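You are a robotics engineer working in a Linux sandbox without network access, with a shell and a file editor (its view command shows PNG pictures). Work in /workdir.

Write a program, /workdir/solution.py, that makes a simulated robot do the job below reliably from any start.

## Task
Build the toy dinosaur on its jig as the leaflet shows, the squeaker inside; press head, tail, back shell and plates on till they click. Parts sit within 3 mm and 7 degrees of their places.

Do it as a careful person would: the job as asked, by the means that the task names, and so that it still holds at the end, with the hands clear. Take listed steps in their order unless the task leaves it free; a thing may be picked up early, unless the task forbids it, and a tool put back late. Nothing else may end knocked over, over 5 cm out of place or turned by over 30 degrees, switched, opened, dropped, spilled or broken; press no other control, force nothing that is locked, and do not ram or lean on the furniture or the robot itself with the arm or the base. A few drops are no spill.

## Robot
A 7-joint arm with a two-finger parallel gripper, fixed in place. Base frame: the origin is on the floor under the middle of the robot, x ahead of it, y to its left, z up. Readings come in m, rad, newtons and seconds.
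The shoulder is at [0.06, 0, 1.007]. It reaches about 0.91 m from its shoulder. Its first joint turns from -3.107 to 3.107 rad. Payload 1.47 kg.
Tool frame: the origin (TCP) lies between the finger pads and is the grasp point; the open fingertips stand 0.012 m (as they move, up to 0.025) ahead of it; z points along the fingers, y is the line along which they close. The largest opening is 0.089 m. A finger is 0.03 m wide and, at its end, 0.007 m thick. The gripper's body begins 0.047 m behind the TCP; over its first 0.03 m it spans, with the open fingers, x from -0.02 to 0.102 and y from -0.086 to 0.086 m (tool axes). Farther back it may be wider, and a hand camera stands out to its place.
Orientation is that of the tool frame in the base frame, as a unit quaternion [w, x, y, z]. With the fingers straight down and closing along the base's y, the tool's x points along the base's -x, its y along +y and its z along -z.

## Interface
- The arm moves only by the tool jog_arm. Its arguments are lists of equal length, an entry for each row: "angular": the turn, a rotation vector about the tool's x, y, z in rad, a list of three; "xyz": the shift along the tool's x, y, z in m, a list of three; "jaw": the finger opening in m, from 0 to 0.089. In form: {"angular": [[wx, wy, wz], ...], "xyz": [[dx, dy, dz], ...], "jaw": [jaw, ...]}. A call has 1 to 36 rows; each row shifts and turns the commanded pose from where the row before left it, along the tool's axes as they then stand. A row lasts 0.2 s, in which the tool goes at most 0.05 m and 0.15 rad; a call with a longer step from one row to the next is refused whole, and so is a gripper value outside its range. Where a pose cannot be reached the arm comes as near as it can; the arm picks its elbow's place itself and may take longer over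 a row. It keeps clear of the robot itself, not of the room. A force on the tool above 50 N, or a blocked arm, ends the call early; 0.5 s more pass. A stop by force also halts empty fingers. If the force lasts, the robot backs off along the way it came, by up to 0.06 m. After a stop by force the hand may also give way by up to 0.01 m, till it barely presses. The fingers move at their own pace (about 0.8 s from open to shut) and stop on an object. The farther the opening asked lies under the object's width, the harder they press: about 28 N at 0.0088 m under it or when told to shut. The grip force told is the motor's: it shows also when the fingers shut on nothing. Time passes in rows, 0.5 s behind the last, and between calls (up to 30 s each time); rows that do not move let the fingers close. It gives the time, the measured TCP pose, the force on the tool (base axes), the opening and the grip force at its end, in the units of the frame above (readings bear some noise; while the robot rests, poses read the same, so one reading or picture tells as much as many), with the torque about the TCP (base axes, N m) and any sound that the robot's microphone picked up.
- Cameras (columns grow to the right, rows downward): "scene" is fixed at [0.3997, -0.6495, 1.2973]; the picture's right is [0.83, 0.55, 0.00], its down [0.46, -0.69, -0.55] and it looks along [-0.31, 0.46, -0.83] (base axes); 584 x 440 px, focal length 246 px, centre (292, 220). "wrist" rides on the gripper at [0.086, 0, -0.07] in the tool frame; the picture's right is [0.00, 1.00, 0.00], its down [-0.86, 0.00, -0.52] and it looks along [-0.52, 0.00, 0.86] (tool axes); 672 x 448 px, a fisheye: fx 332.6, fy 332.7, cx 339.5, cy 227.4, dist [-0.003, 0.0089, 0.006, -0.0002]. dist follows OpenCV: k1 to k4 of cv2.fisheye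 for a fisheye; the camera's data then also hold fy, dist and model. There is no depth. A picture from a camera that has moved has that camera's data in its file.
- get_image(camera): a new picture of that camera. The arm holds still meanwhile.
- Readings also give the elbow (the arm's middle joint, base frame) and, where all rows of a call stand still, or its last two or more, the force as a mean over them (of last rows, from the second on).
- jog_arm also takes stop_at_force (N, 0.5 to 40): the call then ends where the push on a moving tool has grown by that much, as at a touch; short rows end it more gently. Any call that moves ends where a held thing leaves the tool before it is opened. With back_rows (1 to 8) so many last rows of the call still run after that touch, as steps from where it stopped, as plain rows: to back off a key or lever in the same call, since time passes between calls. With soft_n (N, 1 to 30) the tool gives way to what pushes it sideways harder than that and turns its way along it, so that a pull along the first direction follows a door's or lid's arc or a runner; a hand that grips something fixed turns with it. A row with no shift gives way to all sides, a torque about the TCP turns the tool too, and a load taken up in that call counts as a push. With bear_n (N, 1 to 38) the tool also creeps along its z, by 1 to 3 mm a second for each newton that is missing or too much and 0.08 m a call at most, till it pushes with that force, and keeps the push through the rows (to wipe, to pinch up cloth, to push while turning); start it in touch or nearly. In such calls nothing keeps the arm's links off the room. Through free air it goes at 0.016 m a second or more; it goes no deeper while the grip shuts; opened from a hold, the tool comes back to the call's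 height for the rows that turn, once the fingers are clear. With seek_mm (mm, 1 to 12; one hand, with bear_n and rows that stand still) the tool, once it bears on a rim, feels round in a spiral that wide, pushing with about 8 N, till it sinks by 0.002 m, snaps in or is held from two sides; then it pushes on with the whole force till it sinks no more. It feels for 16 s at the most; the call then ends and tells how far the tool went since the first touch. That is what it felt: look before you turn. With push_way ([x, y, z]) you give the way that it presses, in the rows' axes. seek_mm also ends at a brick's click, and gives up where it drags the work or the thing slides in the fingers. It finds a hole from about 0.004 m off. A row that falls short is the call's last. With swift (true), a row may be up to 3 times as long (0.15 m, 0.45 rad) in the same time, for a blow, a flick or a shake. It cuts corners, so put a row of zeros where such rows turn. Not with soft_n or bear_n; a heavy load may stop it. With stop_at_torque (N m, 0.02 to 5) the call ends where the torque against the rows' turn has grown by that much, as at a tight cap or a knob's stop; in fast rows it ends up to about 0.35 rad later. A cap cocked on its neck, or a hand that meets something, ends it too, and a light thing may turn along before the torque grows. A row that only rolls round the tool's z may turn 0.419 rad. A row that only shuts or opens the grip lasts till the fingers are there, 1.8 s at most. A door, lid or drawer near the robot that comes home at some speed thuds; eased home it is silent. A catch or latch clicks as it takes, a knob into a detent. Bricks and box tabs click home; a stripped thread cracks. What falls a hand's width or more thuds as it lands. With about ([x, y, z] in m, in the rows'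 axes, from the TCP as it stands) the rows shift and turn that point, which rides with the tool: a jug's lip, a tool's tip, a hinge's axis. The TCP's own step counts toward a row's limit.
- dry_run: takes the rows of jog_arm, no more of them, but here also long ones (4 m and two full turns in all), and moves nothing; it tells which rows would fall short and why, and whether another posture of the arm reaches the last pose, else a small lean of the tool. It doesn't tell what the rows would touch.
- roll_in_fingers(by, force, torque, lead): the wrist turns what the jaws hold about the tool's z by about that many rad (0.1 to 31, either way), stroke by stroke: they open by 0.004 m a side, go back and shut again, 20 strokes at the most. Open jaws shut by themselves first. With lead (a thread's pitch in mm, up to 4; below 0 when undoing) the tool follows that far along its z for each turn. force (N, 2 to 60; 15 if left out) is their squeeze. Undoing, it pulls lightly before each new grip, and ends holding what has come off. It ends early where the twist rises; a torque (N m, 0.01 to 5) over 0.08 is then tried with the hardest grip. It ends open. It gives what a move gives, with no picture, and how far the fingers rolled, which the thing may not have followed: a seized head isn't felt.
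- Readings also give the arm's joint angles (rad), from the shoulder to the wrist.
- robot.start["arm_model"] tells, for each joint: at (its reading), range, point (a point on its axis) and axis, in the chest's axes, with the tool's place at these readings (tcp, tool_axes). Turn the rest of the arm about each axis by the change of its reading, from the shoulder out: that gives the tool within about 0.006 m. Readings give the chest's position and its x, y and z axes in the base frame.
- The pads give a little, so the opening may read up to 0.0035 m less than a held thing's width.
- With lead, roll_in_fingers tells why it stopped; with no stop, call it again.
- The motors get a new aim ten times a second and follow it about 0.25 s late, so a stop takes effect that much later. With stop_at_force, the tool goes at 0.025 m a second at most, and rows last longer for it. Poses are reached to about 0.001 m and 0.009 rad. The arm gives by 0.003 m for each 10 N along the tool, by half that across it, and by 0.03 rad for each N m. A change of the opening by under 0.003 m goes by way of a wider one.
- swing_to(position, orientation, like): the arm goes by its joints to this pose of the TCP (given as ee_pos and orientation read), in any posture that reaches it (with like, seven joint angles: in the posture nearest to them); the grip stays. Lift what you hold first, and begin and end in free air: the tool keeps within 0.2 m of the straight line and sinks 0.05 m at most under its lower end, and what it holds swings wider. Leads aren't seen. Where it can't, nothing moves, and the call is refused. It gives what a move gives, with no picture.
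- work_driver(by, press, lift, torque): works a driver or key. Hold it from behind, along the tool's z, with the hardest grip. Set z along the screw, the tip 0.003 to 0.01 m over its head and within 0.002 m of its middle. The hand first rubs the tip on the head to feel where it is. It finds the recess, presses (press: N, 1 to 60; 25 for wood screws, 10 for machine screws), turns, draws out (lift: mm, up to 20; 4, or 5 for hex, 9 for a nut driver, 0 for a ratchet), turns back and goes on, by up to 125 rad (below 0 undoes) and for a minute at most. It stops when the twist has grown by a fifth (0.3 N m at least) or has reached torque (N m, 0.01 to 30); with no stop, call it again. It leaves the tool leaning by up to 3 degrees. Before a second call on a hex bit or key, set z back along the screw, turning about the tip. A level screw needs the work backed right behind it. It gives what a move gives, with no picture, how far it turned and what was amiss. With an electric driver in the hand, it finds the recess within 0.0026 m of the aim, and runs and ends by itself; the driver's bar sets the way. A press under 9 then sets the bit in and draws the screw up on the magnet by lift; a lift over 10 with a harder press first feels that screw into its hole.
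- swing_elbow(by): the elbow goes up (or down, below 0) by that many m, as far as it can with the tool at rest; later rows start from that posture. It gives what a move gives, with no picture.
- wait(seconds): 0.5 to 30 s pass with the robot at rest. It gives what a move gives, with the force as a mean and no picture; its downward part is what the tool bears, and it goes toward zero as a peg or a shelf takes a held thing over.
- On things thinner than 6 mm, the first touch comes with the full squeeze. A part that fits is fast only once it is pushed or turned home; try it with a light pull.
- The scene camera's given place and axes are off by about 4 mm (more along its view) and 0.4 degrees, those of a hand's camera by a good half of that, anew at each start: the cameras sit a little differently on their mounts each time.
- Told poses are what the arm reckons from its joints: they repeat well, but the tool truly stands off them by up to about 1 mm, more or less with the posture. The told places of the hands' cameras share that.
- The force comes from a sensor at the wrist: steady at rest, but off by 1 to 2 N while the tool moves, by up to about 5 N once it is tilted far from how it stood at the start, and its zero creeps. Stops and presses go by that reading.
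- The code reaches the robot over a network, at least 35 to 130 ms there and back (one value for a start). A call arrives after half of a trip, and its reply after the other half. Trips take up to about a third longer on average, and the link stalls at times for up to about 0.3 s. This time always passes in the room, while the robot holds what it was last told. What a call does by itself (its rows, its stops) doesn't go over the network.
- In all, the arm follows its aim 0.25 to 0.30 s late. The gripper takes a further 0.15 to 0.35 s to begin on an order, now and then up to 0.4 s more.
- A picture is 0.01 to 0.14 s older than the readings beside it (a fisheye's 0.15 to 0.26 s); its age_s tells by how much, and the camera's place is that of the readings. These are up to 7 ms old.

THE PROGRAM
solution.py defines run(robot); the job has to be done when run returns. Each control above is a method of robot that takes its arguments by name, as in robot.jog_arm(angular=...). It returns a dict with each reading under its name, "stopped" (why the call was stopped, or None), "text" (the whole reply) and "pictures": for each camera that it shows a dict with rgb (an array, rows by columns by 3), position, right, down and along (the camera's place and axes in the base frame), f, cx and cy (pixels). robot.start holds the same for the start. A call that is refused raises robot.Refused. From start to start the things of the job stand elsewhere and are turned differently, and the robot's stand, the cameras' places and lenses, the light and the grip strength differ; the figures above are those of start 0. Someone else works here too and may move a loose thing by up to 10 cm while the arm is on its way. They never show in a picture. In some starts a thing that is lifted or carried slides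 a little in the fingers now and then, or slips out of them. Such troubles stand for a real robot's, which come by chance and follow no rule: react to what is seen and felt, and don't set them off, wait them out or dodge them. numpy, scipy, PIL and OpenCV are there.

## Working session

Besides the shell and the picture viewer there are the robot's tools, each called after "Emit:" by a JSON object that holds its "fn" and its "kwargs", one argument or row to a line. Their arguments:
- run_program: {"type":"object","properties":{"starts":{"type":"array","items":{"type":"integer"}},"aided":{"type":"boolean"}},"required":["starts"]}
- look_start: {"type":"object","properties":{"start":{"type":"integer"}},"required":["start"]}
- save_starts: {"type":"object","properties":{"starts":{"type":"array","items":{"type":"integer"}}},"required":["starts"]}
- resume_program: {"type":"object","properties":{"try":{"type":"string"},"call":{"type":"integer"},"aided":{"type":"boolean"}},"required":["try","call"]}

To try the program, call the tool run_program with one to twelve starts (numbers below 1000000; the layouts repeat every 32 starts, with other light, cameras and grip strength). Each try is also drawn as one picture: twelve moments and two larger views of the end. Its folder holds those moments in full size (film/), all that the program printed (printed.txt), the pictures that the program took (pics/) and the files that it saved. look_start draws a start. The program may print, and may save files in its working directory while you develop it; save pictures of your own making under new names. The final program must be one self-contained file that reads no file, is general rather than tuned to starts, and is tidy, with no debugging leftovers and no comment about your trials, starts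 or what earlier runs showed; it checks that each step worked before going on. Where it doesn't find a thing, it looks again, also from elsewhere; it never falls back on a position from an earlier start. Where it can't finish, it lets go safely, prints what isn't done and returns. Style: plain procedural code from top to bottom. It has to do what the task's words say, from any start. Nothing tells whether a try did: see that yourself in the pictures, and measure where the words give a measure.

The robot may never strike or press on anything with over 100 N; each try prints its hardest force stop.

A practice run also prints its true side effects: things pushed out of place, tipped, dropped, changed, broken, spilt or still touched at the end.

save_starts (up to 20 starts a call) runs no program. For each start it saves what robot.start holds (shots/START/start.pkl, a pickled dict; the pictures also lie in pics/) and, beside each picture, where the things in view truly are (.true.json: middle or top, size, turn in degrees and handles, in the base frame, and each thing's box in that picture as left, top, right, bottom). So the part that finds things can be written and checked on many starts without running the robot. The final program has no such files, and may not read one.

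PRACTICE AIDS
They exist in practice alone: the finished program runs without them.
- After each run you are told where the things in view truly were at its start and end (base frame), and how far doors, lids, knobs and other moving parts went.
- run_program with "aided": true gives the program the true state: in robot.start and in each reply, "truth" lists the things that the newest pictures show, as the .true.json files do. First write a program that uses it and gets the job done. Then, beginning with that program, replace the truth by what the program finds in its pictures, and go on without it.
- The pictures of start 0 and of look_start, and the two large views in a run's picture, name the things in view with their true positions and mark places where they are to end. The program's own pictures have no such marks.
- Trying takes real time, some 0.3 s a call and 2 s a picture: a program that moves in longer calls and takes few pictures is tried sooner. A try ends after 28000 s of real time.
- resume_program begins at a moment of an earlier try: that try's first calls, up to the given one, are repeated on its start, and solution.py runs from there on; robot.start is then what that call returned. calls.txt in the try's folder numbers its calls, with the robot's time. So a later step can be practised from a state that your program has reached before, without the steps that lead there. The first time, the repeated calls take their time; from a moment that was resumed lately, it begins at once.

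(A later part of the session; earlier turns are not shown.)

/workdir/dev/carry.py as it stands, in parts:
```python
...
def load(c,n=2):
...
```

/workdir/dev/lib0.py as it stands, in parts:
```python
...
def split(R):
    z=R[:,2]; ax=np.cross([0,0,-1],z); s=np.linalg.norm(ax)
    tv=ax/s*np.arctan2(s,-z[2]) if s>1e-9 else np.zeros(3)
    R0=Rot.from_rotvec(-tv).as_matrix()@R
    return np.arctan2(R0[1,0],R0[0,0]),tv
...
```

```bash
cd /workdir && cat dev/carry.py dev/t22.py dev/t23.py dev/t24.py dev/trace.py; ls runs | tail -40
```

```text
exec(open('/workdir/dev/t8.py').read().split("if __name__")[0])
import re
def carries(runs,kinds=None):
    """(tag, kind, staged, [view numbers], position of the part before the pick, plan text, result line)"""
    for k in runs:
      for f in sorted(glob.glob(f'/workdir/runs/{k}*/trace.txt')):
        tag=f.split('/')[-2]; cur=None; pos={}
        for l in open(f):
            m=re.search(r'inspect .*-> (\w+(?: plate)?) \[(.*?)\]',l)
            if m: pos[m.group(1)]=np.array(m.group(2).split(),float)/1000
            m=re.search(r'plan_step (\w+(?: plate)?) (STAGE)?(.*)',l)
            if m: cur=dict(tag=tag,kind=m.group(1),stage=bool(m.group(2)),views=[],pos=pos.get(m.group(1)),plan=m.group(3))
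            if ' aim ' in l and cur: cur['views'].append(int(l.split()[2][1:])-1)
            if 'set_in' in l and cur:
                cur['res']=' '.join(l.split()[4:7])+f" n{l.count('3N:')}"
                if cur['views'] and (not kinds or cur['kind'] in kinds): yield cur
                cur=None
_cur=[None,None]
def load(c,n=2):
    if _cur[0]!=c['tag']: _cur[:]=c['tag'],runlog(c['tag'])
    L=_cur[1]
    V=[getview(L,k,restore=(i==0)) for i,k in enumerate(c['views'][:n])]
    for v,k in zip(V,c['views']): v['state']=dict(tool=L['views'][k]['tool'],gap=L['views'][k]['gap'])
    part=min((t for t in loose(c['kind']) if 'in_hand' in t),key=lambda t:np.linalg.norm(middle_of(t)-c['pos']))
    on={'leg':'jig','belly':'jig','squeaker':'belly','head':'belly','tail':'belly','back':'belly'}.get(c['kind'],'back')
    bearers=things('board') if c['stage'] else [t for t in toy() if t['kind']==on]+[t for t in built() if t['kind']!=on and {'leg':'jig','belly':'jig','squeaker':'belly','head':'belly','tail':'belly','back':'belly'}.get(t['kind'],'back')==on]
    return part,bearers,V
def true_of(v,kind,near):
    tr=[x for x in (v['truth'] or []) if KIND[x['name']]==kind]
    x=min(tr,key=lambda x:np.linalg.norm(near-x['centre']),default=None)
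    return None if x is None or np.linalg.norm(near-x['centre'])>0.03 else x
exec(open('/workdir/dev/carry.py').read())
C=list(carries(['024','026','029','030','034','037','039'],PLATES)); tags=sorted({c['tag'] for c in C})
R=[]
def masks(part,b,v):
    eye=camera_of(v)[:3,3]; d=np.linalg.norm(carry(state['tool']@part['in_hand'],part['shape']['middle'])-eye)
    return members(b)+[(t['shape'],shifted(t['T'],(eye-middle_of(t))*(1-0.85*d/np.linalg.norm(eye-middle_of(t))))) for t in b if t['shape']['colour']==part['shape']['colour'] and np.linalg.norm(eye-middle_of(t))>d]
for c in C:
    if tags.index(c['tag'])%2!=int(sys.argv[1]) or len(c['views'])<2: continue
    part,b,V=load(c); prior=part['in_hand']; res={}
    def meas(start,v,scr):
        state.update(v['state']); part['in_hand']=start; q=measure_in_hand(part,v,scr(v)); return part['in_hand'],q
    plain=lambda v:members(b); masked=lambda v:masks(part,b,v)
    res['prior']=prior,0; a=meas(prior,V[0],plain); res['seq']=meas(a[0],V[1],plain); res['one']=meas(prior,V[1],plain)
    res['mask']=meas(prior,V[1],masked)
    v=V[1]; state.update(v['state'])
    mo=locate(b,[v],[(part['shape'],state['tool']@res['seq'][0])])
    tp=true_of(v,c['kind'],carry(state['tool']@prior,part['shape']['middle'])); tb=true_of(v,b[0]['kind'],middle_of(b[0]))
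    if mo is None or tp is None or tb is None: continue
    eb=carry(mo,middle_of(b[0]))-tb['centre']; across=unit(state['tool'][:3,1]*[1,1,0]); cam=unit((camera_of(v)[:3,3]-tp['centre'])*[1,1,0])
    A=np.array([cam,np.cross(UP,cam),UP])
    R.append(dict(c,eb=A@eb*1000,tilt=tp['tilt'],**{k:(A@(carry(state['tool']@T,part['shape']['middle'])-tp['centre']-eb*[1,1,0])*1000,q,np.degrees(lean(state['tool']@T))) for k,(T,q) in res.items()}))
pickle.dump(R,open(f'/tmp/r22_{sys.argv[1]}.pkl','wb'))
import pickle,numpy as np,re,collections
np.set_printoptions(precision=1,suppress=True,linewidth=200)
R=pickle.load(open('/tmp/r22_0.pkl','rb'))+pickle.load(open('/tmp/r22_1.pkl','rb'))
keys=[k for k in R[0] if isinstance(R[0][k],tuple)]
G=collections.defaultdict(list)
for r in R:
    s=int(re.search(r' s(-?\d+)',r['plan']).group(1))
    if 'y0' in r['plan']: G['stage' if r['stage'] else 'behind' if s<0 else 'front' if s>0 else 'mid'].append(r)
    else: G['edge'].append(r)
for g,rs in G.items():
    print(g,len(rs))
    for k in keys:
        e=np.array([r[k][0] for r in rs]); print('  ',k.ljust(6),'med',np.median(e,0),'p90',np.percentile(abs(e),90,0),'max',abs(e).max(0),'n>2mm',(abs(e[:,0])>2).sum(),'q',np.percentile([r[k][1] for r in rs],[5,50]).round(2).tolist())
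for r in R:
    if any(np.linalg.norm(r[k][0])>4 for k in keys): print(r['tag'],r['kind'][:5],r['views'][1],r['plan'][-22:],r['tilt'],*[f"{k}{r[k][0]}q{r[k][1]:.2f}" for k in keys])
exec(open('/workdir/dev/carry.py').read())
ims=[]
for c in carries(['040_start445','040_start446'],('back',)):
    part,b,V=load(c,9); print(c['tag'],c['views'],c['res'],c['plan'],[round(v['state']['gap']*1000,1) for v in V])
    if 'FAILED' not in c['res']: continue
    for v in (V[0],V[1]):
        state.update(v['state']); q=measure_in_hand(part,v,members(b))
        T=state['tool']@part['in_hand']
        ims.append(crop(v,carry(T,part['shape']['middle'])+(camera_of(v)[:3,3]-middle_of(dict(part,T=T)))*[.1,.1,0],half=165,z=1.8,items=[(part['shape'],T)]))
mont(ims,2)


# dev tracing
import pickle, time
cv2.setNumThreads(1)
np.set_printoptions(precision=1,suppress=True,linewidth=220)
KIND={'figure jig':'jig','cream belly shell':'belly','dinosaur leg':'leg','black squeaker':'squeaker','dinosaur head':'head','dinosaur tail':'tail','teal back shell':'back','small red back plate':'small plate','medium red back plate':'medium plate','large red back plate':'large plate','white parts board':'board','tray of dinosaur shells':'tray','dinosaur leaflet':'leaflet'}
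LOG={'views':[],'n':0,'t':0,'calls':-1}; TF=open('trace.txt','w')
def say(*a): print(f"{LOG['t']:.0f}s c{LOG['calls']} v{len(LOG['views'])}",*a,file=TF,flush=True)
def brief(t): return None if not t else f"{t['kind']} {middle_of(t)*1000} q{t['quality']:.2f} L{np.degrees(lean(t['T'])):.0f}{' r%.0f'%np.degrees(roll_of(t['T'])) if t['kind'] in WAISTS and lean(t['T'])>0.2 else ''} h{np.degrees(heading(t['T'])):.0f}{'' if t['sure'] else ' UNSURE'}"
def slim(): return [{k:v for k,v in t.items() if k not in('shape','views')} for t in state['things']]
def wrapf(name,after=None,before=None):
    f=globals()[name]
    def g(*a,**k):
        pre=before(*a,**k) if before else None
        r=f(*a,**k)
        if after:
            m=after(r,pre,*a,**k)
            if m is not None: say(name,m)
        return r
    globals()[name]=g
def _n(r,pre,reply):
    LOG['t']=reply.get('time_s',LOG['t']); LOG['calls']+=1; LOG['last']=dict(LOG.get('last',{}),**{k:v for k,v in reply.items() if k!='pictures'})
    if reply.get('heard'): say('HEARD',reply['heard'])
    if reply.get('stopped') and 'changed by as much' not in reply['stopped']: say('STOPPED',reply['stopped'][:150])
wrapf('note',_n)
def _v(r,pre,picture,tool,gap):
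    r['n']=len(LOG['views'])
    LOG['views'].append({'picture':dict(picture,rgb=cv2.imencode('.png',picture['rgb'])[1]),'tool':tool,'gap':gap,'joints':state['joints'],'things':slim(),'mount_fix':state['mount_fix'],'truth':LOG['last'].get('truth')})
wrapf('make_view',_v)
def tdiff(t):
    tr=[x for x in (LOG['last'].get('truth') or []) if t and np.linalg.norm(middle_of(t)-x['centre'])<0.02 and KIND[x['name']] not in FOOTPRINTS]
    x=min(tr,key=lambda x:np.linalg.norm(middle_of(t)-x['centre']),default=None)
    return '' if x is None else f" truth {KIND[x['name']] if KIND[x['name']]!=t['kind'] else ''}{(middle_of(t)-x['centre'])*1000} L{x['tilt']}"
wrapf('calibrate',lambda r,p,v:f"{r} {brief(things('jig')[0])} mount {state['mount_fix'][:3,3]*1000}")
wrapf('inspect',lambda r,p,point,colour,reach=0.07:f"{colour.split()[0]} {point*1000} r{reach} -> {brief(r)} views {len(state['last_views'])}{tdiff(r)}")
def desc(p):
    if not p: return 'NONE'
    g=p['grip']; tl=lambda T:np.degrees(np.arccos(-T[2,2].clip(-1,1)))
    return f"{'STAGE-'+p['stop'].replace(' ','')+' ' if 'stop' in p else ''}c{p['cost']:.1f}(p{p['pick']['cost']:.1f} q{p['place']['cost']:.1f}) y{g['style']} s{g['pinch'][0]*1000:.0f} d{(tip_reach(g['width'])-g['pinch'][2])*1000:.0f} t{tl(p['pick']['tool']):.0f}/{tl(p['place']['tool']):.0f} m{(p['pick']['opening']-g['width'])*500:.0f}"
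wrapf('plan_step',lambda r,p,part,goals:part['kind']+' '+desc(r))
wrapf('travel',lambda r,p,T,j:None if r else 'NOROUTE' if LOG['calls']==p else f"FAILED miss {miss(T)*1000:.1f} goal {T[:3,3]*1000} j {j} at {state['joints']}",lambda *a:LOG['calls'])
wrapf('look_at',lambda r,p,point,*a,**k:None if r else f"NO VIEW {point*1000}")
wrapf('has_stayed',lambda r,p,part:None if r and np.linalg.norm(middle_of(part)-p)<0.001 else f"{r} {(middle_of(part)-p)*1000}",lambda part:middle_of(part))
wrapf('come_down',lambda r,p,tool,o:'FAILED at %.1f'%((state['tool'][2,3]-tool[2,3])*1000) if r is None else None if r is tool and miss(tool)<0.001 else f"floor {(r[2,3]-tool[2,3])*1000:.1f} miss {(state['tool'][:3,3]-r[:3,3])*1000}")
wrapf('pick_up',lambda r,p,part,g,pick:f"{r} gap {LOG.pop('shut',-1):.1f}/{g['width']*1000:.1f}")
def _m(r,pre,part,view,s):
    d=part['in_hand']@inverse(pre); m=carry(pre,part['shape']['middle'])
    LOG['m']=f"hand q{r:.2f} {(carry(d,m)-m)*1000} {np.degrees(turn_vector(d))}"
    T=state['tool']@part['in_hand']; LOG['m']+=tdiff(dict(part,T=T))
wrapf('measure_in_hand',_m,lambda part,v,s:part['in_hand'])
wrapf('aim',lambda r,p,part,goal,b:f"{LOG.get('m')} goal {None if r is None else (r[:3,3]-goal[:3,3])*1000}")
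def _p(r,pre,d,f):
    h=state['held']; LOG['push']=LOG.get('push','')+f" {f}N:{(pre-state['tool'][2,3])*1000:.1f}{'' if r else '!'}"
wrapf('push_down',_p,lambda d,f:state['tool'][2,3])
def _s(r,pre,part,goal,seen,b): return f"{'FAILED' if r is None else 'ok'} short {short_of(part,goal if r is None else r)*1000:.1f} F{LOG['last']['force']}{LOG.pop('push','')}"
wrapf('set_in',_s,lambda *a:LOG.pop('push',''))
wrapf('hover',lambda r,p,part,g,h,a=(0,0):None if r else f"BLOCKED h{h*1000:.0f} short {short_of(part,g)*1000-8:.1f} F{LOG['last']['force']}")
wrapf('deliver',lambda r,p,*a:None if r or state['gap']<0.003 else f"FAILED gap {state['gap']*1000:.1f}")
wrapf('give_up',lambda r,p,*a:'set down' if r else f"LOST {p['kind']}",lambda part:part)
wrapf('press',lambda r,p,part:f"{part['kind']} {state['clicks']>p}{LOG.pop('push','')}",lambda *a:(LOG.pop('push',''),state['clicks'])[1])
wrapf('plan_drag',lambda r,p,part:None if not r else f"{r['stroke']*1000} tilt {np.degrees(np.arccos(-r['tool'][2,2])):.0f} c{r['cost']:.1f}")
wrapf('stroke_over',lambda r,p,part,s:f"{LOG.pop('push','')} moved {LOG.pop('slid','')}",lambda *a:LOG.pop('push',''))
wrapf('slide',lambda r,p,T,**k:LOG.update(slid=f"{np.linalg.norm(state['tool'][:3,3]-p)*1000:.0f} F{LOG['last']['force']}") if k.get('bear_n') else None,lambda *a,**k:state['tool'][:3,3])
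wrapf('set_jaw',lambda r,p,o:LOG.update(shut=state['gap']*1000) if o==0 else None)
wrapf('colour_shown',lambda r,p,*a:LOG.update(cs=r))
wrapf('sits',lambda r,p,part,place,v:None if r=='away' and not part['built'] else f"{place['kind']} {r}{'' if part['built'] else ' ADOPT'} {(inverse(goal_of(place))@part['T'])[:3,3]*1000} {np.degrees(wrap(heading(part['T'])-heading(goal_of(place)))) if place['kind'] not in ROUND else 0:.1f} cs{LOG.pop('cs',-1):.2f}")
wrapf('locate',lambda r,p,b,v,s:'FAILED '+b[0]['kind'] if r is None else None)
wrapf('overview',lambda r,p,m:'')
wrapf('after_fall',lambda r,p,k:' | '.join(brief(t)+tdiff(t) for t in loose() if over_jig(middle_of(t))) or None)
class TimeUp(Exception): pass
def _limit(*a):
    if LOG['t']>globals().get('LIMIT',1700): raise TimeUp
wrapf('look_at',None,lambda *a,**k:_limit())
_run=run
def run(robot):
    LOG['start']={k:v for k,v in robot.start.items()}
    try: _run(robot)
    except TimeUp: print('TIME LIMIT')
    finally:
        say('END cpu',time.process_time(),'MB',__import__('resource').getrusage(0).ru_maxrss//1024,[(p['kind'],p['failures']) for p in state['places'] if p['failures']])
        LOG.update(table={k:state.get(k) for k in('table','table_size','walls')}); LOG.pop('last'); pickle.dump(LOG,open('log.pkl','wb'))
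035_start375
035_start379
035_start382
036_start416
036_start417
036_start418
036_start419
036_start420
036_start421
036_start422
036_start423
036_start424
036_start425
037_start389
037_start397
037_start403
037_start421
038_start426
038_start427
038_start428
038_start429
038_start430
038_start431
038_start432
038_start433
038_start434
038_start435
038_start436
039_start435
040_start437
040_start438
040_start439
040_start440
040_start441
040_start442
040_start443
040_start444
040_start445
040_start446
040_start447
```

```bash
cd /workdir && cat dev/t8.py dev/t17.py dev/t18.py dev/ed.py dev/drop.py dev/cfg.py; cat src/c_vision.py | sed -n 95,268p
```

```text
exec(open('/workdir/dev/vt.py').read())
def desc(p):
    if not p: return 'NONE'
    g=p['grip']; tl=lambda T:np.degrees(np.arccos(-T[2,2].clip(-1,1)))
    return f"{p.get('stop','')} c{p['cost']:.1f}(p{p['pick']['cost']:.1f} q{p['place']['cost']:.1f}) y{g['style']} s{g['pinch'][0]*1000:.0f} d{(tip_reach(g['width'])-g['pinch'][2])*1000:.0f} t{tl(p['pick']['tool']):.0f}/{tl(p['place']['tool']):.0f} m{(p['pick']['opening']-g['width'])*500:.0f}"
def restore(tag,ns):
    L=runlog(tag); V=[getview(L,n) for n in ns]
    for t in things(): t.setdefault('history',t.get('stops',()))
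    for t in built():
        p=min((p for p in state['places'] if p['kind']==t['kind'] and not p['part']),key=lambda p:0 if t['kind'] not in PLATES+('leg',) else np.linalg.norm((things(p['on'])[0]['T']@p['offset'])[:3,3]-t['T'][:3,3])); p['part']=t
    return L,V
def truths(v,near,r=0.15): return [(KIND[x['name']],(np.array(x['centre'])*1000).round().tolist(),x['tilt']) for x in v['truth'] if np.linalg.norm(x['centre']-near)<r and KIND[x['name']] not in FOOTPRINTS]
if __name__=='__main__':
    L,V=restore('022_start8',[127,128]); t0=time.time(); seen=find_parts(V,np.array([.728,.345,.745]),0.07,True); print([brief(t) for t in seen],time.time()-t0)
    part=seen[-1]; print(desc(plan_step(part,[goal_of([p for p in state['places'] if not p['part']][0])])),time.time()-t0)
    L,V=restore('022_start5',[56,57]); t0=time.time(); print([brief(t) for t in find_parts(V,np.array([.464,.283,.75]),0.07,True)],time.time()-t0)
    import re
    l=[x for x in open('/workdir/runs/022_start29/trace.txt') if 'head' in x or 'inspect teal' in x]
    print(''.join(x[:130]+'\n' for x in l[4:12]))
exec(open('/workdir/dev/t8.py').read().split("if __name__")[0])
def go(tag,n,kind,near=None):
    L,V=restore(tag,[n]); c=loose(kind)
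    part=min(c,key=lambda t:np.linalg.norm((middle_of(t)-(state['tool'][:3,3] if near is None else near))[:2]))
    empty=[p for p in state['places'] if not p['part']]
    goals=[goal_of(p) for p in empty if p is empty[0] or p['kind']==empty[0]['kind']=='leg']
    t0=time.time(); p=plan_for(part,goals)
    print(tag,brief(part),'|',('stroke',p['stroke'],np.degrees(np.arccos(-p['tool'][2,2]))) if p and 'stroke' in p else desc(p), p and 'grip' in p and p['grip']['width'],round(time.time()-t0,1),flush=True)
    return part,p
if __name__=='__main__':
    go('035_start354',157,'large plate'); go('035_start364',55,'belly'); go('035_start364',58,'belly'); go('035_start382',162,'medium plate',np.array([.39,-.13,.77]))
exec(open('/workdir/dev/t8.py').read().split("if __name__")[0])
import re
tags={}
for f in sorted(glob.glob('/workdir/runs/0[23][0-9]_start*/trace.txt')):
    t=f.split('/')[-2]
    if int(t[:3]) in(22,24,26,29,30,34) and 'built' in open(f.replace('trace','printed')).read(): tags[int(t.split('start')[1])%32]=t
if sys.argv[1]=='0': print('missing',[k for k in range(32) if k not in tags])
for lay,tag in sorted(tags.items())[int(sys.argv[1])::2]:
    for l in open(f'/workdir/runs/{tag}/trace.txt'):
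        m=re.match(r'\d+s c\d+ v(\d+) plan_step (\w+ plate|back|tail) (.*)',l)
        if not m: continue
        L,V=restore(tag,[int(m.group(1))]) if 'L' not in globals() or cur!=tag else (L,None)
        if V is None:
            for p in state['places']: p['part']=None
            getview(L,int(m.group(1)))
            for t in things(): t.setdefault('history',t.get('stops',()))
            for t in built():
                p=min((p for p in state['places'] if p['kind']==t['kind'] and not p['part']),key=lambda p:0 if t['kind'] not in PLATES+('leg',) else np.linalg.norm((things(p['on'])[0]['T']@p['offset'])[:3,3]-t['T'][:3,3])); p['part']=t
        cur=tag
        c=loose(m.group(2))
        if not c: continue
        part=min(c,key=lambda t:np.linalg.norm((middle_of(t)-state['tool'][:3,3])[:2]))
        d=cKDTree(np.vstack([skin_of(t) for t in built()])[:,:2]).query(skin_of(part)[:,:2])[0].min()*1000
        if d>55: continue
        goals=[goal_of([p for p in state['places'] if not p['part']][0])]
        print(lay,m.group(2)[:5],f'd{d:.0f} L{np.degrees(lean(part["T"])):.0f}',m.group(3).split(' m')[0],'|',desc(plan_step(part,goals)),flush=True)
def sub(p,a,b):
    p='/workdir/'+(p if '/' in p else 'src/'+p); s=open(p).read(); assert s.count(a)==1,(p,a,s.count(a)); open(p,'w').write(s.replace(a,b))


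# dev: forced drops
JIGS={0: [0.413, -0.193], 1: [0.538, 0.188], 2: [0.463, -0.046], 3: [0.364, 0.293], 4: [0.393, -0.254], 5: [0.432, 0.293], 6: [0.503, -0.046], 7: [0.46, -0.195], 8: [0.529, 0.308], 9: [0.48, 0.312], 10: [0.388, 0.246], 11: [0.407, 0.228], 12: [0.461, -0.143], 13: [0.482, 0.18], 14: [0.461, -0.092], 15: [0.414, 0.232], 16: [0.454, -0.077], 17: [0.492, -0.148], 18: [0.447, 0.077], 19: [0.461, -0.093], 20: [0.524, -0.097], 21: [0.464, 0.178], 22: [0.374, -0.007], 23: [0.422, -0.076], 24: [0.448, 0.276], 25: [0.501, 0.295], 26: [0.431, -0.043], 27: [0.421, -0.055], 28: [0.424, 0.162], 29: [0.53, -0.267], 30: [0.375, -0.073], 31: [0.475, 0.299]}
def layout(): return min(JIGS,key=lambda n:np.linalg.norm(things('jig')[0]['T'][:2,3]-JIGS[n]))
_deliver=deliver; RNG=[]; DROPPED=[]
def deliver(part,place,bearers):
    if not RNG: RNG.append(np.random.default_rng(SEED+layout())); say('LAYOUT',layout())
    rng=RNG[0]; kind=part['kind'].split()[-1]
    if layout() in DROP_LAYOUTS and DROPPED.count(kind)<DROP_MOST and rng.random()<DROP_P.get(kind,0):
        DROPPED.append(kind); rise()
        stops=route(skyline(but=[part]),carried_cloud(),state['joints'],place['joints'])
        if stops:
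            way=np.vstack([np.linspace(a,b,int(np.linalg.norm(arm_at(a)[0][:3,3]-arm_at(b)[0][:3,3])/0.02+np.abs(a-b).sum()/0.1)+2) for a,b in zip([state['joints']]+stops,stops)])
            k=int(np.clip(rng.uniform(0,1.15)*len(way) if not LATE else len(way)-rng.uniform(1,LATE),1,len(way)-1))
            for i in range(0,max(k-3,0),30): jog([arm_at(j)[0] for j in way[i:min(i+30,k-3)]])
            state['jaw']=state['gap']+0.004
            jog([arm_at(j)[0] for j in way[max(k-3,0):k+4]]); jog([state['tool']]*3); set_jaw(0)
            say('FORCED DROP',part['kind'],state['tool'][:3,3]*1000,f'{k}/{len(way)} gap {state["gap"]*1000:.1f}')
    return _deliver(part,place,bearers)


SEED=200; DROP_LAYOUTS=range(32); DROP_MOST=2; LIMIT=2300; LATE=0
DROP_P={'plate':0.25,'leg':0.2,'squeaker':0.4,'head':0.4,'tail':0.4,'belly':0.4,'back':0.4}
    return mask.astype(np.float32)


def told_camera(picture):
    axes = np.column_stack([picture["right"], picture["down"], picture["along"]])
    return pose(picture["position"], Rotation.from_matrix(axes).as_matrix())


def make_view(picture, tool, gap):
    rgb = picture["rgb"]
    view = {"told": told_camera(picture), "tool": tool, "gap": gap,
            "focal": np.array([picture["f"], picture["fy"]]), "dist": picture["dist"],
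            "centre": np.array([picture["cx"], picture["cy"]]), "rgb": rgb}
    seen = mat_colour(rgb)
    if state["mat"] is None:
        state["mat"] = seen
    usual = USUAL_MAT if state["mat"] is None else state["mat"]
    view["maps"] = colour_maps(rgb, seen if seen is not None and np.linalg.norm(seen[:2] - usual[:2]) < 0.1 else usual)
    smooth = cv2.GaussianBlur(rgb.astype(np.float32), (0, 0), 0.6)
    luma = smooth @ np.float32([0.3, 0.59, 0.11])
    view["tones"] = np.dstack([luma, 1.5 * (smooth[..., 0] - luma), 1.5 * (smooth[..., 2] - luma)])
    red, blue, level = log_colours(rgb, 0.6)
    view["warmth"], view["darkness"] = red - blue, -level
    view["open"] = open_pixels(view)
    return view


# ---------------------------------------------------------------- fitting shapes to the edges in pictures

def hidden(points, eye, triangles, slack=0.8 * MM):
    """Which points have one of the triangles between them and the eye."""
    a, b, c = (triangles - eye).transpose(1, 0, 2)
    planes = np.stack([np.cross(b, c), np.cross(c, a), np.cross(a, b)])
    volume = np.einsum("ij,ij->i", a, planes[0])
    facing = volume < -1e-14
    planes = (planes[:, facing] / volume[facing, None]).astype(np.float32)
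    rays = (points - eye).astype(np.float32)
    u, v, w = planes @ rays.T
    nearer = u + v + w > 1 + slack / np.linalg.norm(rays, axis=1)
    return ((np.minimum(np.minimum(u, v), w) > 1e-6) & nearer).any(0)


def behind_hand(view, points):
    into = inverse(view["tool"])
    eye = carry(into, camera_of(view)[:3, 3])
    rays = carry(into, points) - eye
    rays[:, 1] = np.abs(rays[:, 1] + eye[1]) - np.sign(rays[:, 1] + eye[1]) * eye[1]
    eyes = np.tile(eye, (len(rays), 1))
    eyes[:, 1] *= np.sign(carry(into, points)[:, 1])
    boxes = hand_boxes(view["gap"], 0.7 * MM if state["calibrated"] else 3.5 * MM)[:SEEN_BOXES]
    crossings = (boxes[:, :, None] - eyes) / np.where(np.abs(rays) < 1e-9, 1e-9, rays)
    enter, leave = crossings.min(1).max(2), crossings.max(1).min(2)
    return ((enter < leave) & (enter < 1) & (leave > 0)).any(0)


def contour(shape, T, view, screens=(), spacing=2.5, most=450):
    """Points along the visible edges of a shape, with their pixels and outward normals in the picture."""
    eye = carry(inverse(T), camera_of(view)[:3, 3])
    ends = shape["points"][shape["edges"]]
    facing = np.einsum("ijk,ik->ij", shape["sides"], unit(eye - ends.mean(1)))
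    outline = facing[:, 0] * facing[:, 1] < 0
    index = np.flatnonzero(outline | (shape["sharp"] & (facing.max(1) > 0.15)))
    uv = pixels(view, carry(T, ends[index]))
    course = np.concatenate([[0], np.cumsum(np.minimum(np.linalg.norm(uv[:, 1] - uv[:, 0], axis=1), 400))])
    marks = np.arange(spacing / 2, course[-1], max(spacing, course[-1] / most))
    slot = np.searchsorted(course, marks) - 1
    edge, share = index[slot], (marks - course[slot]) / (course[slot + 1] - course[slot])
    points = ends[edge, 0] + share[:, None] * (ends[edge, 1] - ends[edge, 0])
    along = unit(ends[edge, 1] - ends[edge, 0])
    out = unit(np.cross(along, points - eye))
    out *= np.where(np.einsum("ij,ij->i", out, shape["sides"][edge].sum(1)) < 0, -1, 1)[:, None]
    placed = carry(T, points)
    uv = pixels(view, placed)
    normal = unit(pixels(view, carry(T, points + 1e-4 * along)) - uv)[:, ::-1] * [1, -1]
    aside = pixels(view, carry(T, points + 1e-4 * out)) - uv
    normal *= np.where(np.einsum("ij,ij->i", normal, aside) < 0, -1, 1)[:, None]
    size = np.array(view["rgb"].shape[1::-1])
    keep = np.all((uv > 6) & (uv < size - 7), 1) & (np.linalg.norm(uv - view["centre"], axis=1) < view["focal"][0])
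    keep[keep] = ~behind_hand(view, placed[keep])
    keep[keep] = ~hidden(points[keep] + 0.1 * MM * out[keep], eye, shape["triangles"])
    for other, other_T in screens:
        into = inverse(other_T)
        from_eye, middle = carry(into @ T, eye), other["middle"]
        seen = carry(into, placed)
        near = keep & (np.linalg.norm(np.cross(unit(seen - from_eye), middle - from_eye), axis=1) < other["radius"])
        if near.any():
            keep[near] = ~hidden(seen[near], from_eye, other["triangles"], 0.3 * MM)
    return {"points": placed[keep], "uv": uv[keep], "normal": normal[keep], "outline": outline[edge[keep]],
            "colour": shape["colour"], "length": keep.sum() * max(spacing, course[-1] / most)}


def edge_scores(view, line, reach):
    """How well each step along each contour point's normal looks like the shape's edge."""
    steps = np.arange(-reach - 3, reach + 3.01, 0.5)
    spots = line["uv"][:, None] + steps[:, None] * line["normal"][:, None]
    tangent = (line["normal"][:, ::-1] * [1, -1])[:, None]
    tones = sum(sample(view["tones"], spots + k * tangent) for k in (-1, 0, 1)) / 3
    slope = np.linalg.norm(tones[:, 2:] - tones[:, :-2], axis=2)[:, 5:-5]
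    scaled = slope / (tones[:, 6:-6, 0] + 40)
    score = scaled ** 2 / (scaled ** 2 + 0.035 ** 2)
    if line["colour"] in ("teal", "red"):
        match = sample(view["maps"][line["colour"]], spots)
        inner, outer = (match[:, :-12] + match[:, 2:-10]) / 2, (match[:, 12:] + match[:, 10:-2]) / 2
        score = score * np.where(line["outline"][:, None], (0.3 + 0.7 * inner) * (1 - 0.5 * outer), 0.8)
    return steps[6:-6], slope, score


def match_edges(view, line, width):
    """For each contour point, how far along its normal the likeliest edge lies, and a weight."""
    steps, slope, score = edge_scores(view, line, np.ceil(2.2 * width + 1))
    peak = (slope[:, 1:-1] >= slope[:, :-2]) & (slope[:, 1:-1] > slope[:, 2:])
    liking = peak * score[:, 1:-1] * np.exp(-0.5 * (steps[1:-1] / width) ** 2)
    best, rows = liking.argmax(1) + 1, np.arange(len(slope))
    a, b, c = slope[rows, best - 1], slope[rows, best], slope[rows, best + 1]
    offset = steps[best] + 0.25 * np.clip((c - a) / np.maximum(2 * b - a - c, 1e-6), -1, 1)
    return offset, score[rows, best] * (liking.max(1) > 0)


def pixel_rates(view, line, pivot):
    """How the contour points move along their normals for shifts along, and turns about, the pivot frame's axes."""
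    by_place = np.column_stack([np.einsum("ij,ij->i", pixels(view, line["points"] + 1e-5 * axis) - line["uv"], line["normal"])
                                for axis in np.eye(3)]) / 1e-5
    by_turn = np.cross(line["points"] - pivot[:3, 3], by_place)
    return np.hstack([by_place @ pivot[:3, :3], by_turn @ pivot[:3, :3]])


def nudge(pivot, x):
    """The base-frame motion that shifts by x[:3] and turns by x[3:] in the pivot frame."""
    return pivot @ pose(x[:3], turn(x[3:6])) @ inverse(pivot)


def fit(group, views, spread, axes=np.eye(3), widths=(4, 2.5, 1.5, 1, 1), screens=(), with_mount=False):
    """Moves a rigid group of (shape, pose) onto the edges in the views.

    spread is the doubt in the given pose: three shifts and three turns along the axes. Each view may be off by a
    little on its own, most of all in depth; with_mount has the camera's mount corrected too. Returns the motion
    and the share of the contour that lies on an edge.
    """
    pivot = pose(carry(group[0][1], group[0][0]["middle"]), axes)
    doubt = np.concatenate([spread, MOUNT_DOUBT if with_mount else np.full(6, 1e-9), np.tile(VIEW_DOUBT, len(views))])
    sights = [turn(shortest_turn(UP, unit(camera_of(view)[:3, 3] - pivot[:3, 3]))) for view in views]
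    x, mount, quality = np.zeros(len(doubt)), state["mount_fix"], 0.0
    for width in widths:
        rates, offsets, weights, shares = [], [], [], []
        for k, view in enumerate(views):
            motion = shifted(nudge(pivot, x), sights[k] @ x[12 + 3 * k:15 + 3 * k])
            placed = [(shape, motion @ T) for shape, T in group]
            lines = [contour(shape, T, view, placed[:i] + placed[i + 1:] + list(screens)) for i, (shape, T) in enumerate(placed)]
            count = sum(len(line["uv"]) for line in lines)
            for line in (line for line in lines if len(line["uv"])):
                offset, weight = match_edges(view, line, width)
                rate = np.zeros((len(offset), len(x)))
                rate[:, :6] = pixel_rates(view, line, pose(carry(motion, pivot[:3, 3]), axes))
                rate[:, 12 + 3 * k:15 + 3 * k] = rate[:, :3] @ axes.T @ sights[k]
                if with_mount:
                    rate[:, 6:12] = -pixel_rates(view, line, camera_of(view))
                rates.append(rate)
                offsets.append(offset)
                weights.append(weight)
                shares.append(np.full(len(offset), min(1, 40 / count)))
        if sum(map(len, offsets)) < 12:
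            return np.eye(4), 0.0
        rate, offset, weight, share = (np.concatenate(v) for v in (rates, offsets, weights, shares))
        step, scaled = np.zeros(len(x)), rate * doubt
        for _ in range(5):
            rest = offset - rate @ step
            trust = weight * share / (1 + (rest / (0.45 * width)) ** 2) / (0.15 + 0.1 * width) ** 2
            step = doubt * np.linalg.solve(scaled.T @ (scaled * trust[:, None]) + np.eye(len(x)),
                                           scaled.T @ (trust * offset) - x / doubt)
        x += step
        quality = np.mean(ramp(weight, 0.1, 0.35) * np.exp(-0.5 * ((offset - rate @ step) / 0.7) ** 2))
        if with_mount:
            state["mount_fix"] = mount @ pose(x[6:9], turn(x[9:12]))
    return nudge(pivot, x), quality
```

```bash
cd /workdir && grep -n "plate" runs/040_start437/trace.txt | cut -c1-220 | head -60; echo; grep -n -A60 "plan_step back" runs/040_start446/trace.txt | cut -c1-200 | head -70
```

```text
86:630s c402 v82 inspect small [792.3  76.2 754.5] r0.07 -> small plate [792.   76.  754.5] q0.81 L0 h144 views 2
87:630s c402 v82 plan_step small plate c0.7(p0.2 q0.2) y0 s-6 d5 t15/15 m7
94:675s c433 v87 sits small plate home [-0.9 -0.4  0. ] 0.1 cs0.95
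95:682s c439 v89 inspect medium [575.6 129.2 757.9] r0.07 -> medium plate [575.6 128.9 758.1] q0.84 L0 h136 views 2
96:682s c439 v89 plan_step medium plate c0.5(p0.1 q0.1) y0 s6 d7 t0/0 m7
103:723s c469 v94 sits medium plate home [-0.7 -0.1  0.5] 1.8 cs0.94
104:730s c475 v96 inspect large [721.6  78.7 769.5] r0.07 -> large plate [722.6  79.  769.4] q0.79 L0 h136 views 2
105:730s c475 v96 plan_step large plate c0.6(p0.2 q0.1) y0 s6 d9 t0/0 m7
111:773s c505 v101 sits large plate home [-0.9 -0.2  0.2] 0.5 cs0.90
112:780s c511 v103 inspect medium [924.3 110.  758. ] r0.07 -> medium plate [920.5 111.2 758. ] q0.81 L0 h79 views 2
113:780s c511 v103 plan_step medium plate STAGE-slot c11.5(p2.5 q1.1) y2.5 s-8 d4 t45/45 m7
119:844s c546 v108 inspect medium [668.1 131.1 766.5] r0.07 -> medium plate [669.2 132.2 764.1] q0.82 L0 h135 views 2
120:844s c546 v108 plan_step medium plate c1.7(p0.5 q0.1) y0 s-8 d5 t0/0 m7
128:888s c576 v113 sits medium plate home [-0.4 -0.3  0.4] -0.1 cs0.91
129:896s c582 v115 inspect small [644.1  42.  760.4] r0.07 -> small plate [643.2  41.6 760.3] q0.72 L0 h16 views 2
130:896s c582 v115 plan_step small plate c0.9(p0.1 q0.4) y0 s-6 d5 t15/15 m7
153:1023s c693 v132 inspect small [552.5 377.5 754.5] r0.07 -> small plate [620.2 414.3 747. ] q0.82 L76 h-151 views 2
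154:1032s c699 v134 inspect small [552.5 377.5 754.5] r0.16 -> small plate [620.  414.4 745.3] q0.81 L75 h-152 views 2
155:1041s c705 v136 inspect small [620.  414.4 745.3] r0.07 -> small plate [619.6 414.1 747. ] q0.80 L76 h-150 views 2
179:1708s c865 v184 END cpu 961.999456866 MB 403 [('belly', 1), ('back', 1.25), ('medium plate', 0.25), ('small plate', 1)]

95:619s c439 v96 plan_step back c1.5(p0.2 q0.2) y0 s-3 d2 t15/15 m7
96-637s c449 v97 pick_up True gap 58.5/59.0
97-642s c454 v98 aim hand q0.30 [-0. -0.  0.] [ 0. -0. -0.] goal [-0.7  1.8 -0.2]
98-648s c457 v98 hover BLOCKED h14 short 23.7 F[-0.5, 0.0, -0.8]
99-649s c459 v99 aim hand q0.30 [-0. -0.  0.] [ 0.  0. -0.] goal [-0.9  2.3 -0.6]
100-653s c461 v99 hover BLOCKED h12 short 23.7 F[-0.8, -0.1, -0.8]
101-656s c464 v99 hover BLOCKED h14 short 23.5 F[-0.8, 0.1, -0.9]
102-657s c466 v100 aim hand q0.30 [ 0.  0. -0.] [ 0.  0. -0.] goal [-1.4  1.9 -0.4]
103-661s c468 v100 hover BLOCKED h12 short 23.5 F[-0.9, -0.1, -0.8]
104-665s c471 v100 hover BLOCKED h14 short 23.4 F[-0.9, 0.1, -0.9]
105-666s c473 v101 aim hand q0.30 [ 0. -0. -0.] [ 0.  0. -0.] goal [-1.1  1.9 -0.2]
106-666s c473 v101 set_in FAILED short 31.0 F[-0.7, -0.1, -1.0]
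107-666s c473 v101 deliver FAILED gap 51.3
108-671s c476 v102 STOPPED the held thing left the tool; the commanded pose is now the measured one
109-671s c476 v102 travel FAILED miss 122.9 goal [536.6 -69.1 836.6] j [-0.2  0.2  0.   2.2  0.4  0.7 -1.6] at [-0.3 -0.1  0.   2.5  0.3  0.8 -1.9]
110-671s c476 v102 deliver FAILED gap 8.7
111-675s c478 v102 give_up LOST back
112-720s c491 v106 inspect back [537.8 -67.5 754.9] r0.16 -> back [ 633.9 -133.7  757.9] q0.78 L179 r-179 h-160 views 2
113-756s c497 v108 inspect back [ 633.9 -133.7  757.9] r0.07 -> back [ 633.1 -133.5  758.9] q0.76 L179 r179 h20 views 2
114-769s c503 v110 sits belly away [0.1 0.8 0.1] -0.2 cs-1.00
115-776s c509 v112 sits belly away [0.1 0.8 0.1] -0.2 cs-1.00
116-782s c515 v114 sits belly away [0.1 0.8 0.1] -0.2 cs-1.00
117-822s c524 v117 inspect belly [374.9 -74.7 789.9] r0.16 -> belly [464.9 -81.8 770.5] q0.77 L142 r142 h85 views 3
118-891s c533 v120 inspect belly [464.9 -81.8 770.5] r0.07 -> belly [464.3 -82.3 773.4] q0.70 L145 r145 h85 views 3
119-891s c533 v120 plan_step belly STAGE-tipped c15.6(p1.2 q1.0) y5 s-3 d9 t64/59 m7
120-941s c545 v121 pick_up True gap 55.5/58.4
121-947s c549 v121 HEARD thud
122-948s c551 v122 aim hand q0.30 [ 0. -0.  0.] [-0. -0.  0.] goal [0. 0. 0.]
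123-954s c554 v122 hover BLOCKED h16 short 28.7 F[0.8, 0.2, -0.1]
124-965s c563 v124 inspect belly [527.5 -52.5 786.9] r0.07 -> belly [551.1 -64.5 758.8] q0.73 L0 h93 views 2
125-1002s c569 v126 inspect belly [527.5 -52.5 786.9] r0.16 -> belly [551.5 -64.4 758.8] q0.74 L0 h93 views 2
126-1038s c575 v128 inspect belly [551.5 -64.4 758.8] r0.07 -> belly [551.  -64.6 758.8] q0.72 L0 h93 views 2
127-1038s c575 v128 plan_step belly c0.3(p0.1 q0.2) y0 s0 d9 t15/15 m7
128-1072s c579 v129 has_stayed True [-0.3 -0.2 -1. ]
129-1076s c582 v129 come_down floor 0.0 miss [-0.3  0.7  0.8]
130-1080s c585 v129 pick_up True gap 58.9/58.6
131-1087s c590 v130 locate FAILED jig
132-1087s c590 v130 aim hand q0.63 [-0.   0.6 -0.5] [-0.1  0.1 -0.1] goal None
133-1087s c590 v130 deliver FAILED gap 58.9
134-1093s c596 v132 aim hand q0.65 [-0.9 -0.  -0.5] [ 0.1 -0.1 -0. ] goal [0. 0. 0.]
135-1101s c601 v132 give_up set down
136-1114s c614 v136 overview 
137-1152s c620 v138 inspect belly [444.  -79.5 763.1] r0.1 -> belly [521.3 -51.2 758.8] q0.74 L0 h-1 views 2
138-1171s c626 v140 sits leg away [-0.   0.2  0.3] 0.0 cs-1.00
139-1177s c632 v142 sits leg away [-0.   0.2  0.3] 0.0 cs-1.00
140-1183s c638 v144 sits leg away [-0.   0.2  0.3] 0.0 cs-1.00
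141-1183s c638 v144 sits leg near [ 2.3  0.2 -0.6] 0.0 cs0.85
142-1189s c644 v146 sits leg home [-0.4  0.8  0.7] 0.0 cs0.90
143-1189s c644 v146 sits leg away [-0.2  0.1  0.4] 0.0 cs-1.00
144-1196s c650 v148 sits leg away [-0.2  0.1  0.4] 0.0 cs-1.00
145-1202s c656 v150 sits leg away [-0.2  0.1  0.4] 0.0 cs-1.00
146-1202s c656 v150 sits leg home [-1.5 -0.4 -1.6] 0.0 cs0.91
147-1242s c665 v153 inspect leg [395.9 -41.9 767.7] r0.16 -> leg [ 503.4 -104.3  753.5] q0.74 L0 h2 views 3
148-1278s c671 v155 inspect leg [ 503.4 -104.3  753.5] r0.07 -> leg [ 502.5 -104.2  753. ] q0.82 L0 h136 views 2
149-1278s c671 v155 plan_step leg c2.3(p0.1 q0.6) y0 s-12 d8 t15/15 m7
150-1320s c681 v156 pick_up True gap 22.4/22.5
151-1324s c685 v157 aim hand q0.69 [-0.1  0.5  0.4] [ 0.5  0.5 -0.1] goal [ 0.4  0.3 -0.2]
152-1330s c688 v157 hover BLOCKED h12 short 14.0 F[-0.4, -0.4, 0.2]
153-1331s c690 v158 aim hand q0.76 [-0.1 -0.   0. ] [ 0.2 -0.5 -0.1] goal [ 0.2  0.3 -0.1]
154-1334s c692 v158 hover BLOCKED h10 short 12.4 F[-0.2, -0.6, 0.4]
155-1337s c696 v159 aim hand q0.64 [-0.2  0.3  0.2] [0.  0.5 0.1] goal [ 0.   0.2 -0.1]
```

```bash
cd /workdir && cat dev/vt.py | head -40; cat > dev/t25.py <<'E'
import glob,re,pickle,collections,numpy as np
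R=collections.defaultdict(list)
for f in sorted(glob.glob('/workdir/runs/0[234][0-9]_start*/trace.txt')):
    tag=f.split('/')[-2]
    if int(tag[:3])<24: continue
    try: L=pickle.load(open(f.replace('trace.txt','log.pkl'),'rb'))
    except Exception: continue
    cur=None
    for l in open(f):
        m=re.search(r'plan_step (\w+(?: plate)?) (.*)',l)
        if m: cur=dict(kind=m.group(1),plan=m.group(2),g0=None,a=[])
        m=re.search(r'pick_up True gap ([\d.]+)',l)
        if m and cur: cur['g0']=float(m.group(1))
        m=re.search(r' v(\d+) aim hand q([\d.]+) \[(.*?)\] \[(.*?)\]',l)
        if m and cur and cur['g0']: cur['a'].append((round(L['views'][int(m.group(1))-1]['gap']*1000-cur['g0'],1),float(m.group(2)),m.group(3),m.group(4)))
        if cur and cur['a'] and ('set_in' in l or 'deliver FAILED' in l or ' inspect' in l):
            cur['res']=' '.join(l.split()[3:7]); cur['tag']=tag; R[cur['kind'].split()[-1]].append(cur); cur=None
for k,rs in R.items():
    rs=[r for r in rs if r['g0']+r['a'][0][0]>3]
    d=np.array([r['a'][0][0] for r in rs]); q=np.array([r['a'][0][1] for r in rs])
    print(k,len(rs),'dgap',np.percentile(d,[1,5,50,95,99]).round(1),'q',np.percentile(q,[1,5,50]).round(2))
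    for r in rs:
        if abs(r['a'][0][0])>1.2 or r['a'][0][1]<(0.56 if k in('back','belly') else 0.4): print('   ',r['tag'],r['plan'].split(')')[1][:18],r['g0'],r['a'][0],len(r['a']),r['res'][:26])
E
python3 dev/t25.py
```

```text
import numpy as np, cv2, pickle, glob, sys, time
from scipy.spatial.transform import Rotation
from scipy import ndimage
from scipy.optimize import least_squares
np.set_printoptions(precision=4,suppress=True,linewidth=200)
for f in sorted(glob.glob('/workdir/src/*.py')): exec(compile(open(f).read(),f,'exec'))
state.update(mount_fix=np.eye(4),mat=None,calibrated=False)
SH=build_shapes()
def loadview(f):
    r=pickle.load(open(f,'rb')); return make_view(r['pictures']['wrist'],pose(*r['pose']) if 'pose' in r else np.eye(4),r.get('gap',0.089))
def overlay(view,items,z=4,pad=12,box=None,match=None):
    lines=[contour(s,T,view,[o for o in items if o[1] is not T],spacing=2.0) for s,T in items]
    uv=np.vstack([l['uv'] for l in lines])
    if box is None:
        c=(uv.min(0)+uv.max(0))/2; h=(uv.max(0)-uv.min(0))/2+pad
    else: c=(uv.min(0)+uv.max(0))/2 if len(uv) else np.array([336,224]); h=np.array(box)/2
    lo=np.round(c-h); W,H=(2*h*z).astype(int)
    M=np.float32([[z,0,-lo[0]*z],[0,z,-lo[1]*z]])
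    im=cv2.warpAffine(view['rgb'],M,(W,H),flags=cv2.INTER_CUBIC)
    for l in lines:
        for p,o in zip((l['uv']-lo)*z,l['outline']): cv2.circle(im,(int(round(p[0])),int(round(p[1]))),1,(255,255,0) if o else (255,0,255),-1)
    return im[::-1,::-1]
def mont(ims,cols,out='/workdir/pics/a.png'):
    H=max(i.shape[0] for i in ims);W=max(i.shape[1] for i in ims)
    ims=[np.pad(i,((0,H-i.shape[0]),(0,W-i.shape[1]),(0,0))) for i in ims]
    while len(ims)%cols: ims.append(np.zeros_like(ims[0]))
    cv2.imwrite(out,np.vstack([np.hstack(ims[i:i+cols]) for i in range(0,len(ims),cols)])[:,:,::-1])
KIND={'figure jig':'jig','cream belly shell':'belly','dinosaur leg':'leg','black squeaker':'squeaker','dinosaur head':'head','dinosaur tail':'tail','teal back shell':'back','small red back plate':'small plate','medium red back plate':'medium plate','large red back plate':'large plate','white parts board':'board','tray of dinosaur shells':'tray','dinosaur leaflet':'leaflet'}
class FakeRobot: pass
def loadlog(f,tags=None):
    L=pickle.load(open(f,'rb')); r=FakeRobot(); r.start=L['start']
    global build_shapes
    keep=build_shapes; build_shapes=lambda: SH
    set_up(r); build_shapes=keep
    if state.get('mat') is None: state['mat']=mat_colour(L['start']['pictures']['wrist']['rgb'])
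    views=[]
    for v in L['views']:
        if tags is None or v['tag'] in tags:
            w=make_view(v['picture'],v['tool'],v['gap']); w['tag']=v['tag']; views.append(w)
    return L,views
leg 376 dgap [-0.4  0.   0.   0.   0. ] q [0.57 0.67 0.8 ]
    035_start382  y0 s0 d8 t15/15 m 22.9 (0.0, 0.35, '-1.2  0.3  1.5', '-0.1  0.2  0. ') 2 set_in ok short 0.4
belly 109 dgap [-0.5 -0.4  0.   0.   0. ] q [0.5  0.54 0.77]
    025_start14  y5 s0 d9 t0/0 m7 58.8 (0.0, 0.54, ' 0.2  0.4 -0.6', '-0.1  0.4  0.3') 1 inspect belly [ 612.5
    027_start140  y5 s-3 d9 t75/53  54.5 (0.0, 0.53, '2.3 0.1 2. ', ' 0.1 -0.4 -0.9') 1 inspect belly [ 312.5
    027_start142  y5 s0 d9 t0/0 m7 58.8 (0.0, 0.54, '-0.3 -0.6 -0.5', ' 0.5  0.  -0.2') 1 inspect belly [ 612.5
    034_start337  y0 s0 d9 t6/0 m7 57.9 (0.0, 0.52, '-0.9 -0.8 -1. ', ' 0.1 -0.1  0.1') 2 set_in ok short 1.2
    035_start363  y0 s0 d9 t0/0 m7 58.8 (-0.4, 0.5, '-1.  -0.3 -2.8', '-2.7  2.4  2.2') 1 inspect belly [522.5 412.5
    038_start432  y0 s0 d9 t0/0 m7 58.4 (-0.4, 0.54, '-0.3 -0.1 -2.9', ' 2.8 -0.3  0.2') 2 set_in ok short -0.1
    040_start446  y5 s-3 d9 t64/59  55.5 (-0.4, 0.3, ' 0. -0.  0.', '-0. -0.  0.') 1 inspect belly [527.5 -52.5
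squeaker 93 dgap [-0.4  0.   0.   0.   0. ] q [0.6  0.64 0.85]
head 110 dgap [-0.5  0.   0.   0.   0. ] q [0.53 0.57 0.69]
tail 101 dgap [-0.3  0.   0.   0.   0. ] q [0.34 0.54 0.72]
    026_start145  y0 s-12 d2 t41/30 18.8 (0.0, 0.3, '-0.  0.  0.', '-0.  0.  0.') 9 set_in ok short 10.0
    037_start389  y0 s6 d3 t15/15 m 18.4 (0.0, 0.34, ' 2.3 -4.1  3.5', '-3.4 -7.  -2.7') 2 set_in ok short 4.9
back 98 dgap [-1.8 -0.7  0.   0.   0. ] q [0.3  0.5  0.71]
    026_start149  y0 s0 d4 t0/0 m7 58.8 (-1.7, 0.58, '-0.5 -0.   4.9', '0.  0.1 0.3') 2 set_in ok short 1.9
    027_start147  y5 s0 d5 t60/68 m 57.3 (0.0, 0.45, ' 0.6 -0.1 -0.7', '-1.  -0.  -0.8') 1 inspect back [ 582.5
    032_start246  y0 s3 d2 t15/15 m 58.5 (0.0, 0.55, '-0.7 -0.2 -0.9', ' 0.2  0.5 -0. ') 2 set_in ok short 0.3
    034_start338  y4 s0 d5 t8/8 m7 59.2 (-0.8, 0.47, '0.4 0.9 2.8', '-1.8 -0.8 -0.4') 1 inspect back [ 322.5
    035_start358  y0 s0 d4 t0/0 m7 58.8 (-0.7, 0.52, ' 0.4 -0.1  1.7', '-1.2 -0.   0.2') 2 set_in ok short 2.3
    035_start372  y5 s0 d9 t0/0 m7 58.4 (0.0, 0.5, '-0.5 -0.7 -0.9', '0.8 0.3 0. ') 1 inspect back [ 312.5
    035_start372  y5 s0 d9 t60/68 m 57.6 (0.0, 0.47, ' 0.8  0.1 -0.4', '-1.  -0.9  0. ') 1 inspect back [ 312.5
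    035_start382  y5 s0 d9 t60/68 m 56.3 (0.0, 0.3, '-0.  0. -0.', '-0.  0.  0.') 1 inspect back [537.5 -67.5
    038_start428  y0 s3 d4 t0/0 m7 58.8 (-1.3, 0.72, '0.9 0.6 5.2', ' 3.9  0.3 -0.3') 2 set_in ok short 0.9
    040_start445  y0 s0 d4 t17/0 m7 59.2 (0.0, 0.51, '-0.   0.2 -0.6', ' 0.7 -0.1 -0.2') 12 set_in FAILED short 13.4
    040_start446  y0 s-3 d2 t15/15  58.5 (-6.4, 0.3, '-0. -0.  0.', ' 0. -0. -0.') 4 set_in FAILED short 31.0
plate 515 dgap [-0.6  0.   0.   0.   0. ] q [0.46 0.54 0.71]
    032_start246  y0 s-6 d9 t1/0 m7 10.0 (-3.2, 0.45, '-0.5  0.4 12.9', '-1.6 -0.3  0.4') 3 set_in ok short 0.3
    037_start389  y2.5 s0 d2 t30/30 16.0 (-1.3, 0.55, '-0.2  0.7 -1.1', '5.4 2.1 3.8') 4 set_in ok short 5.9
```

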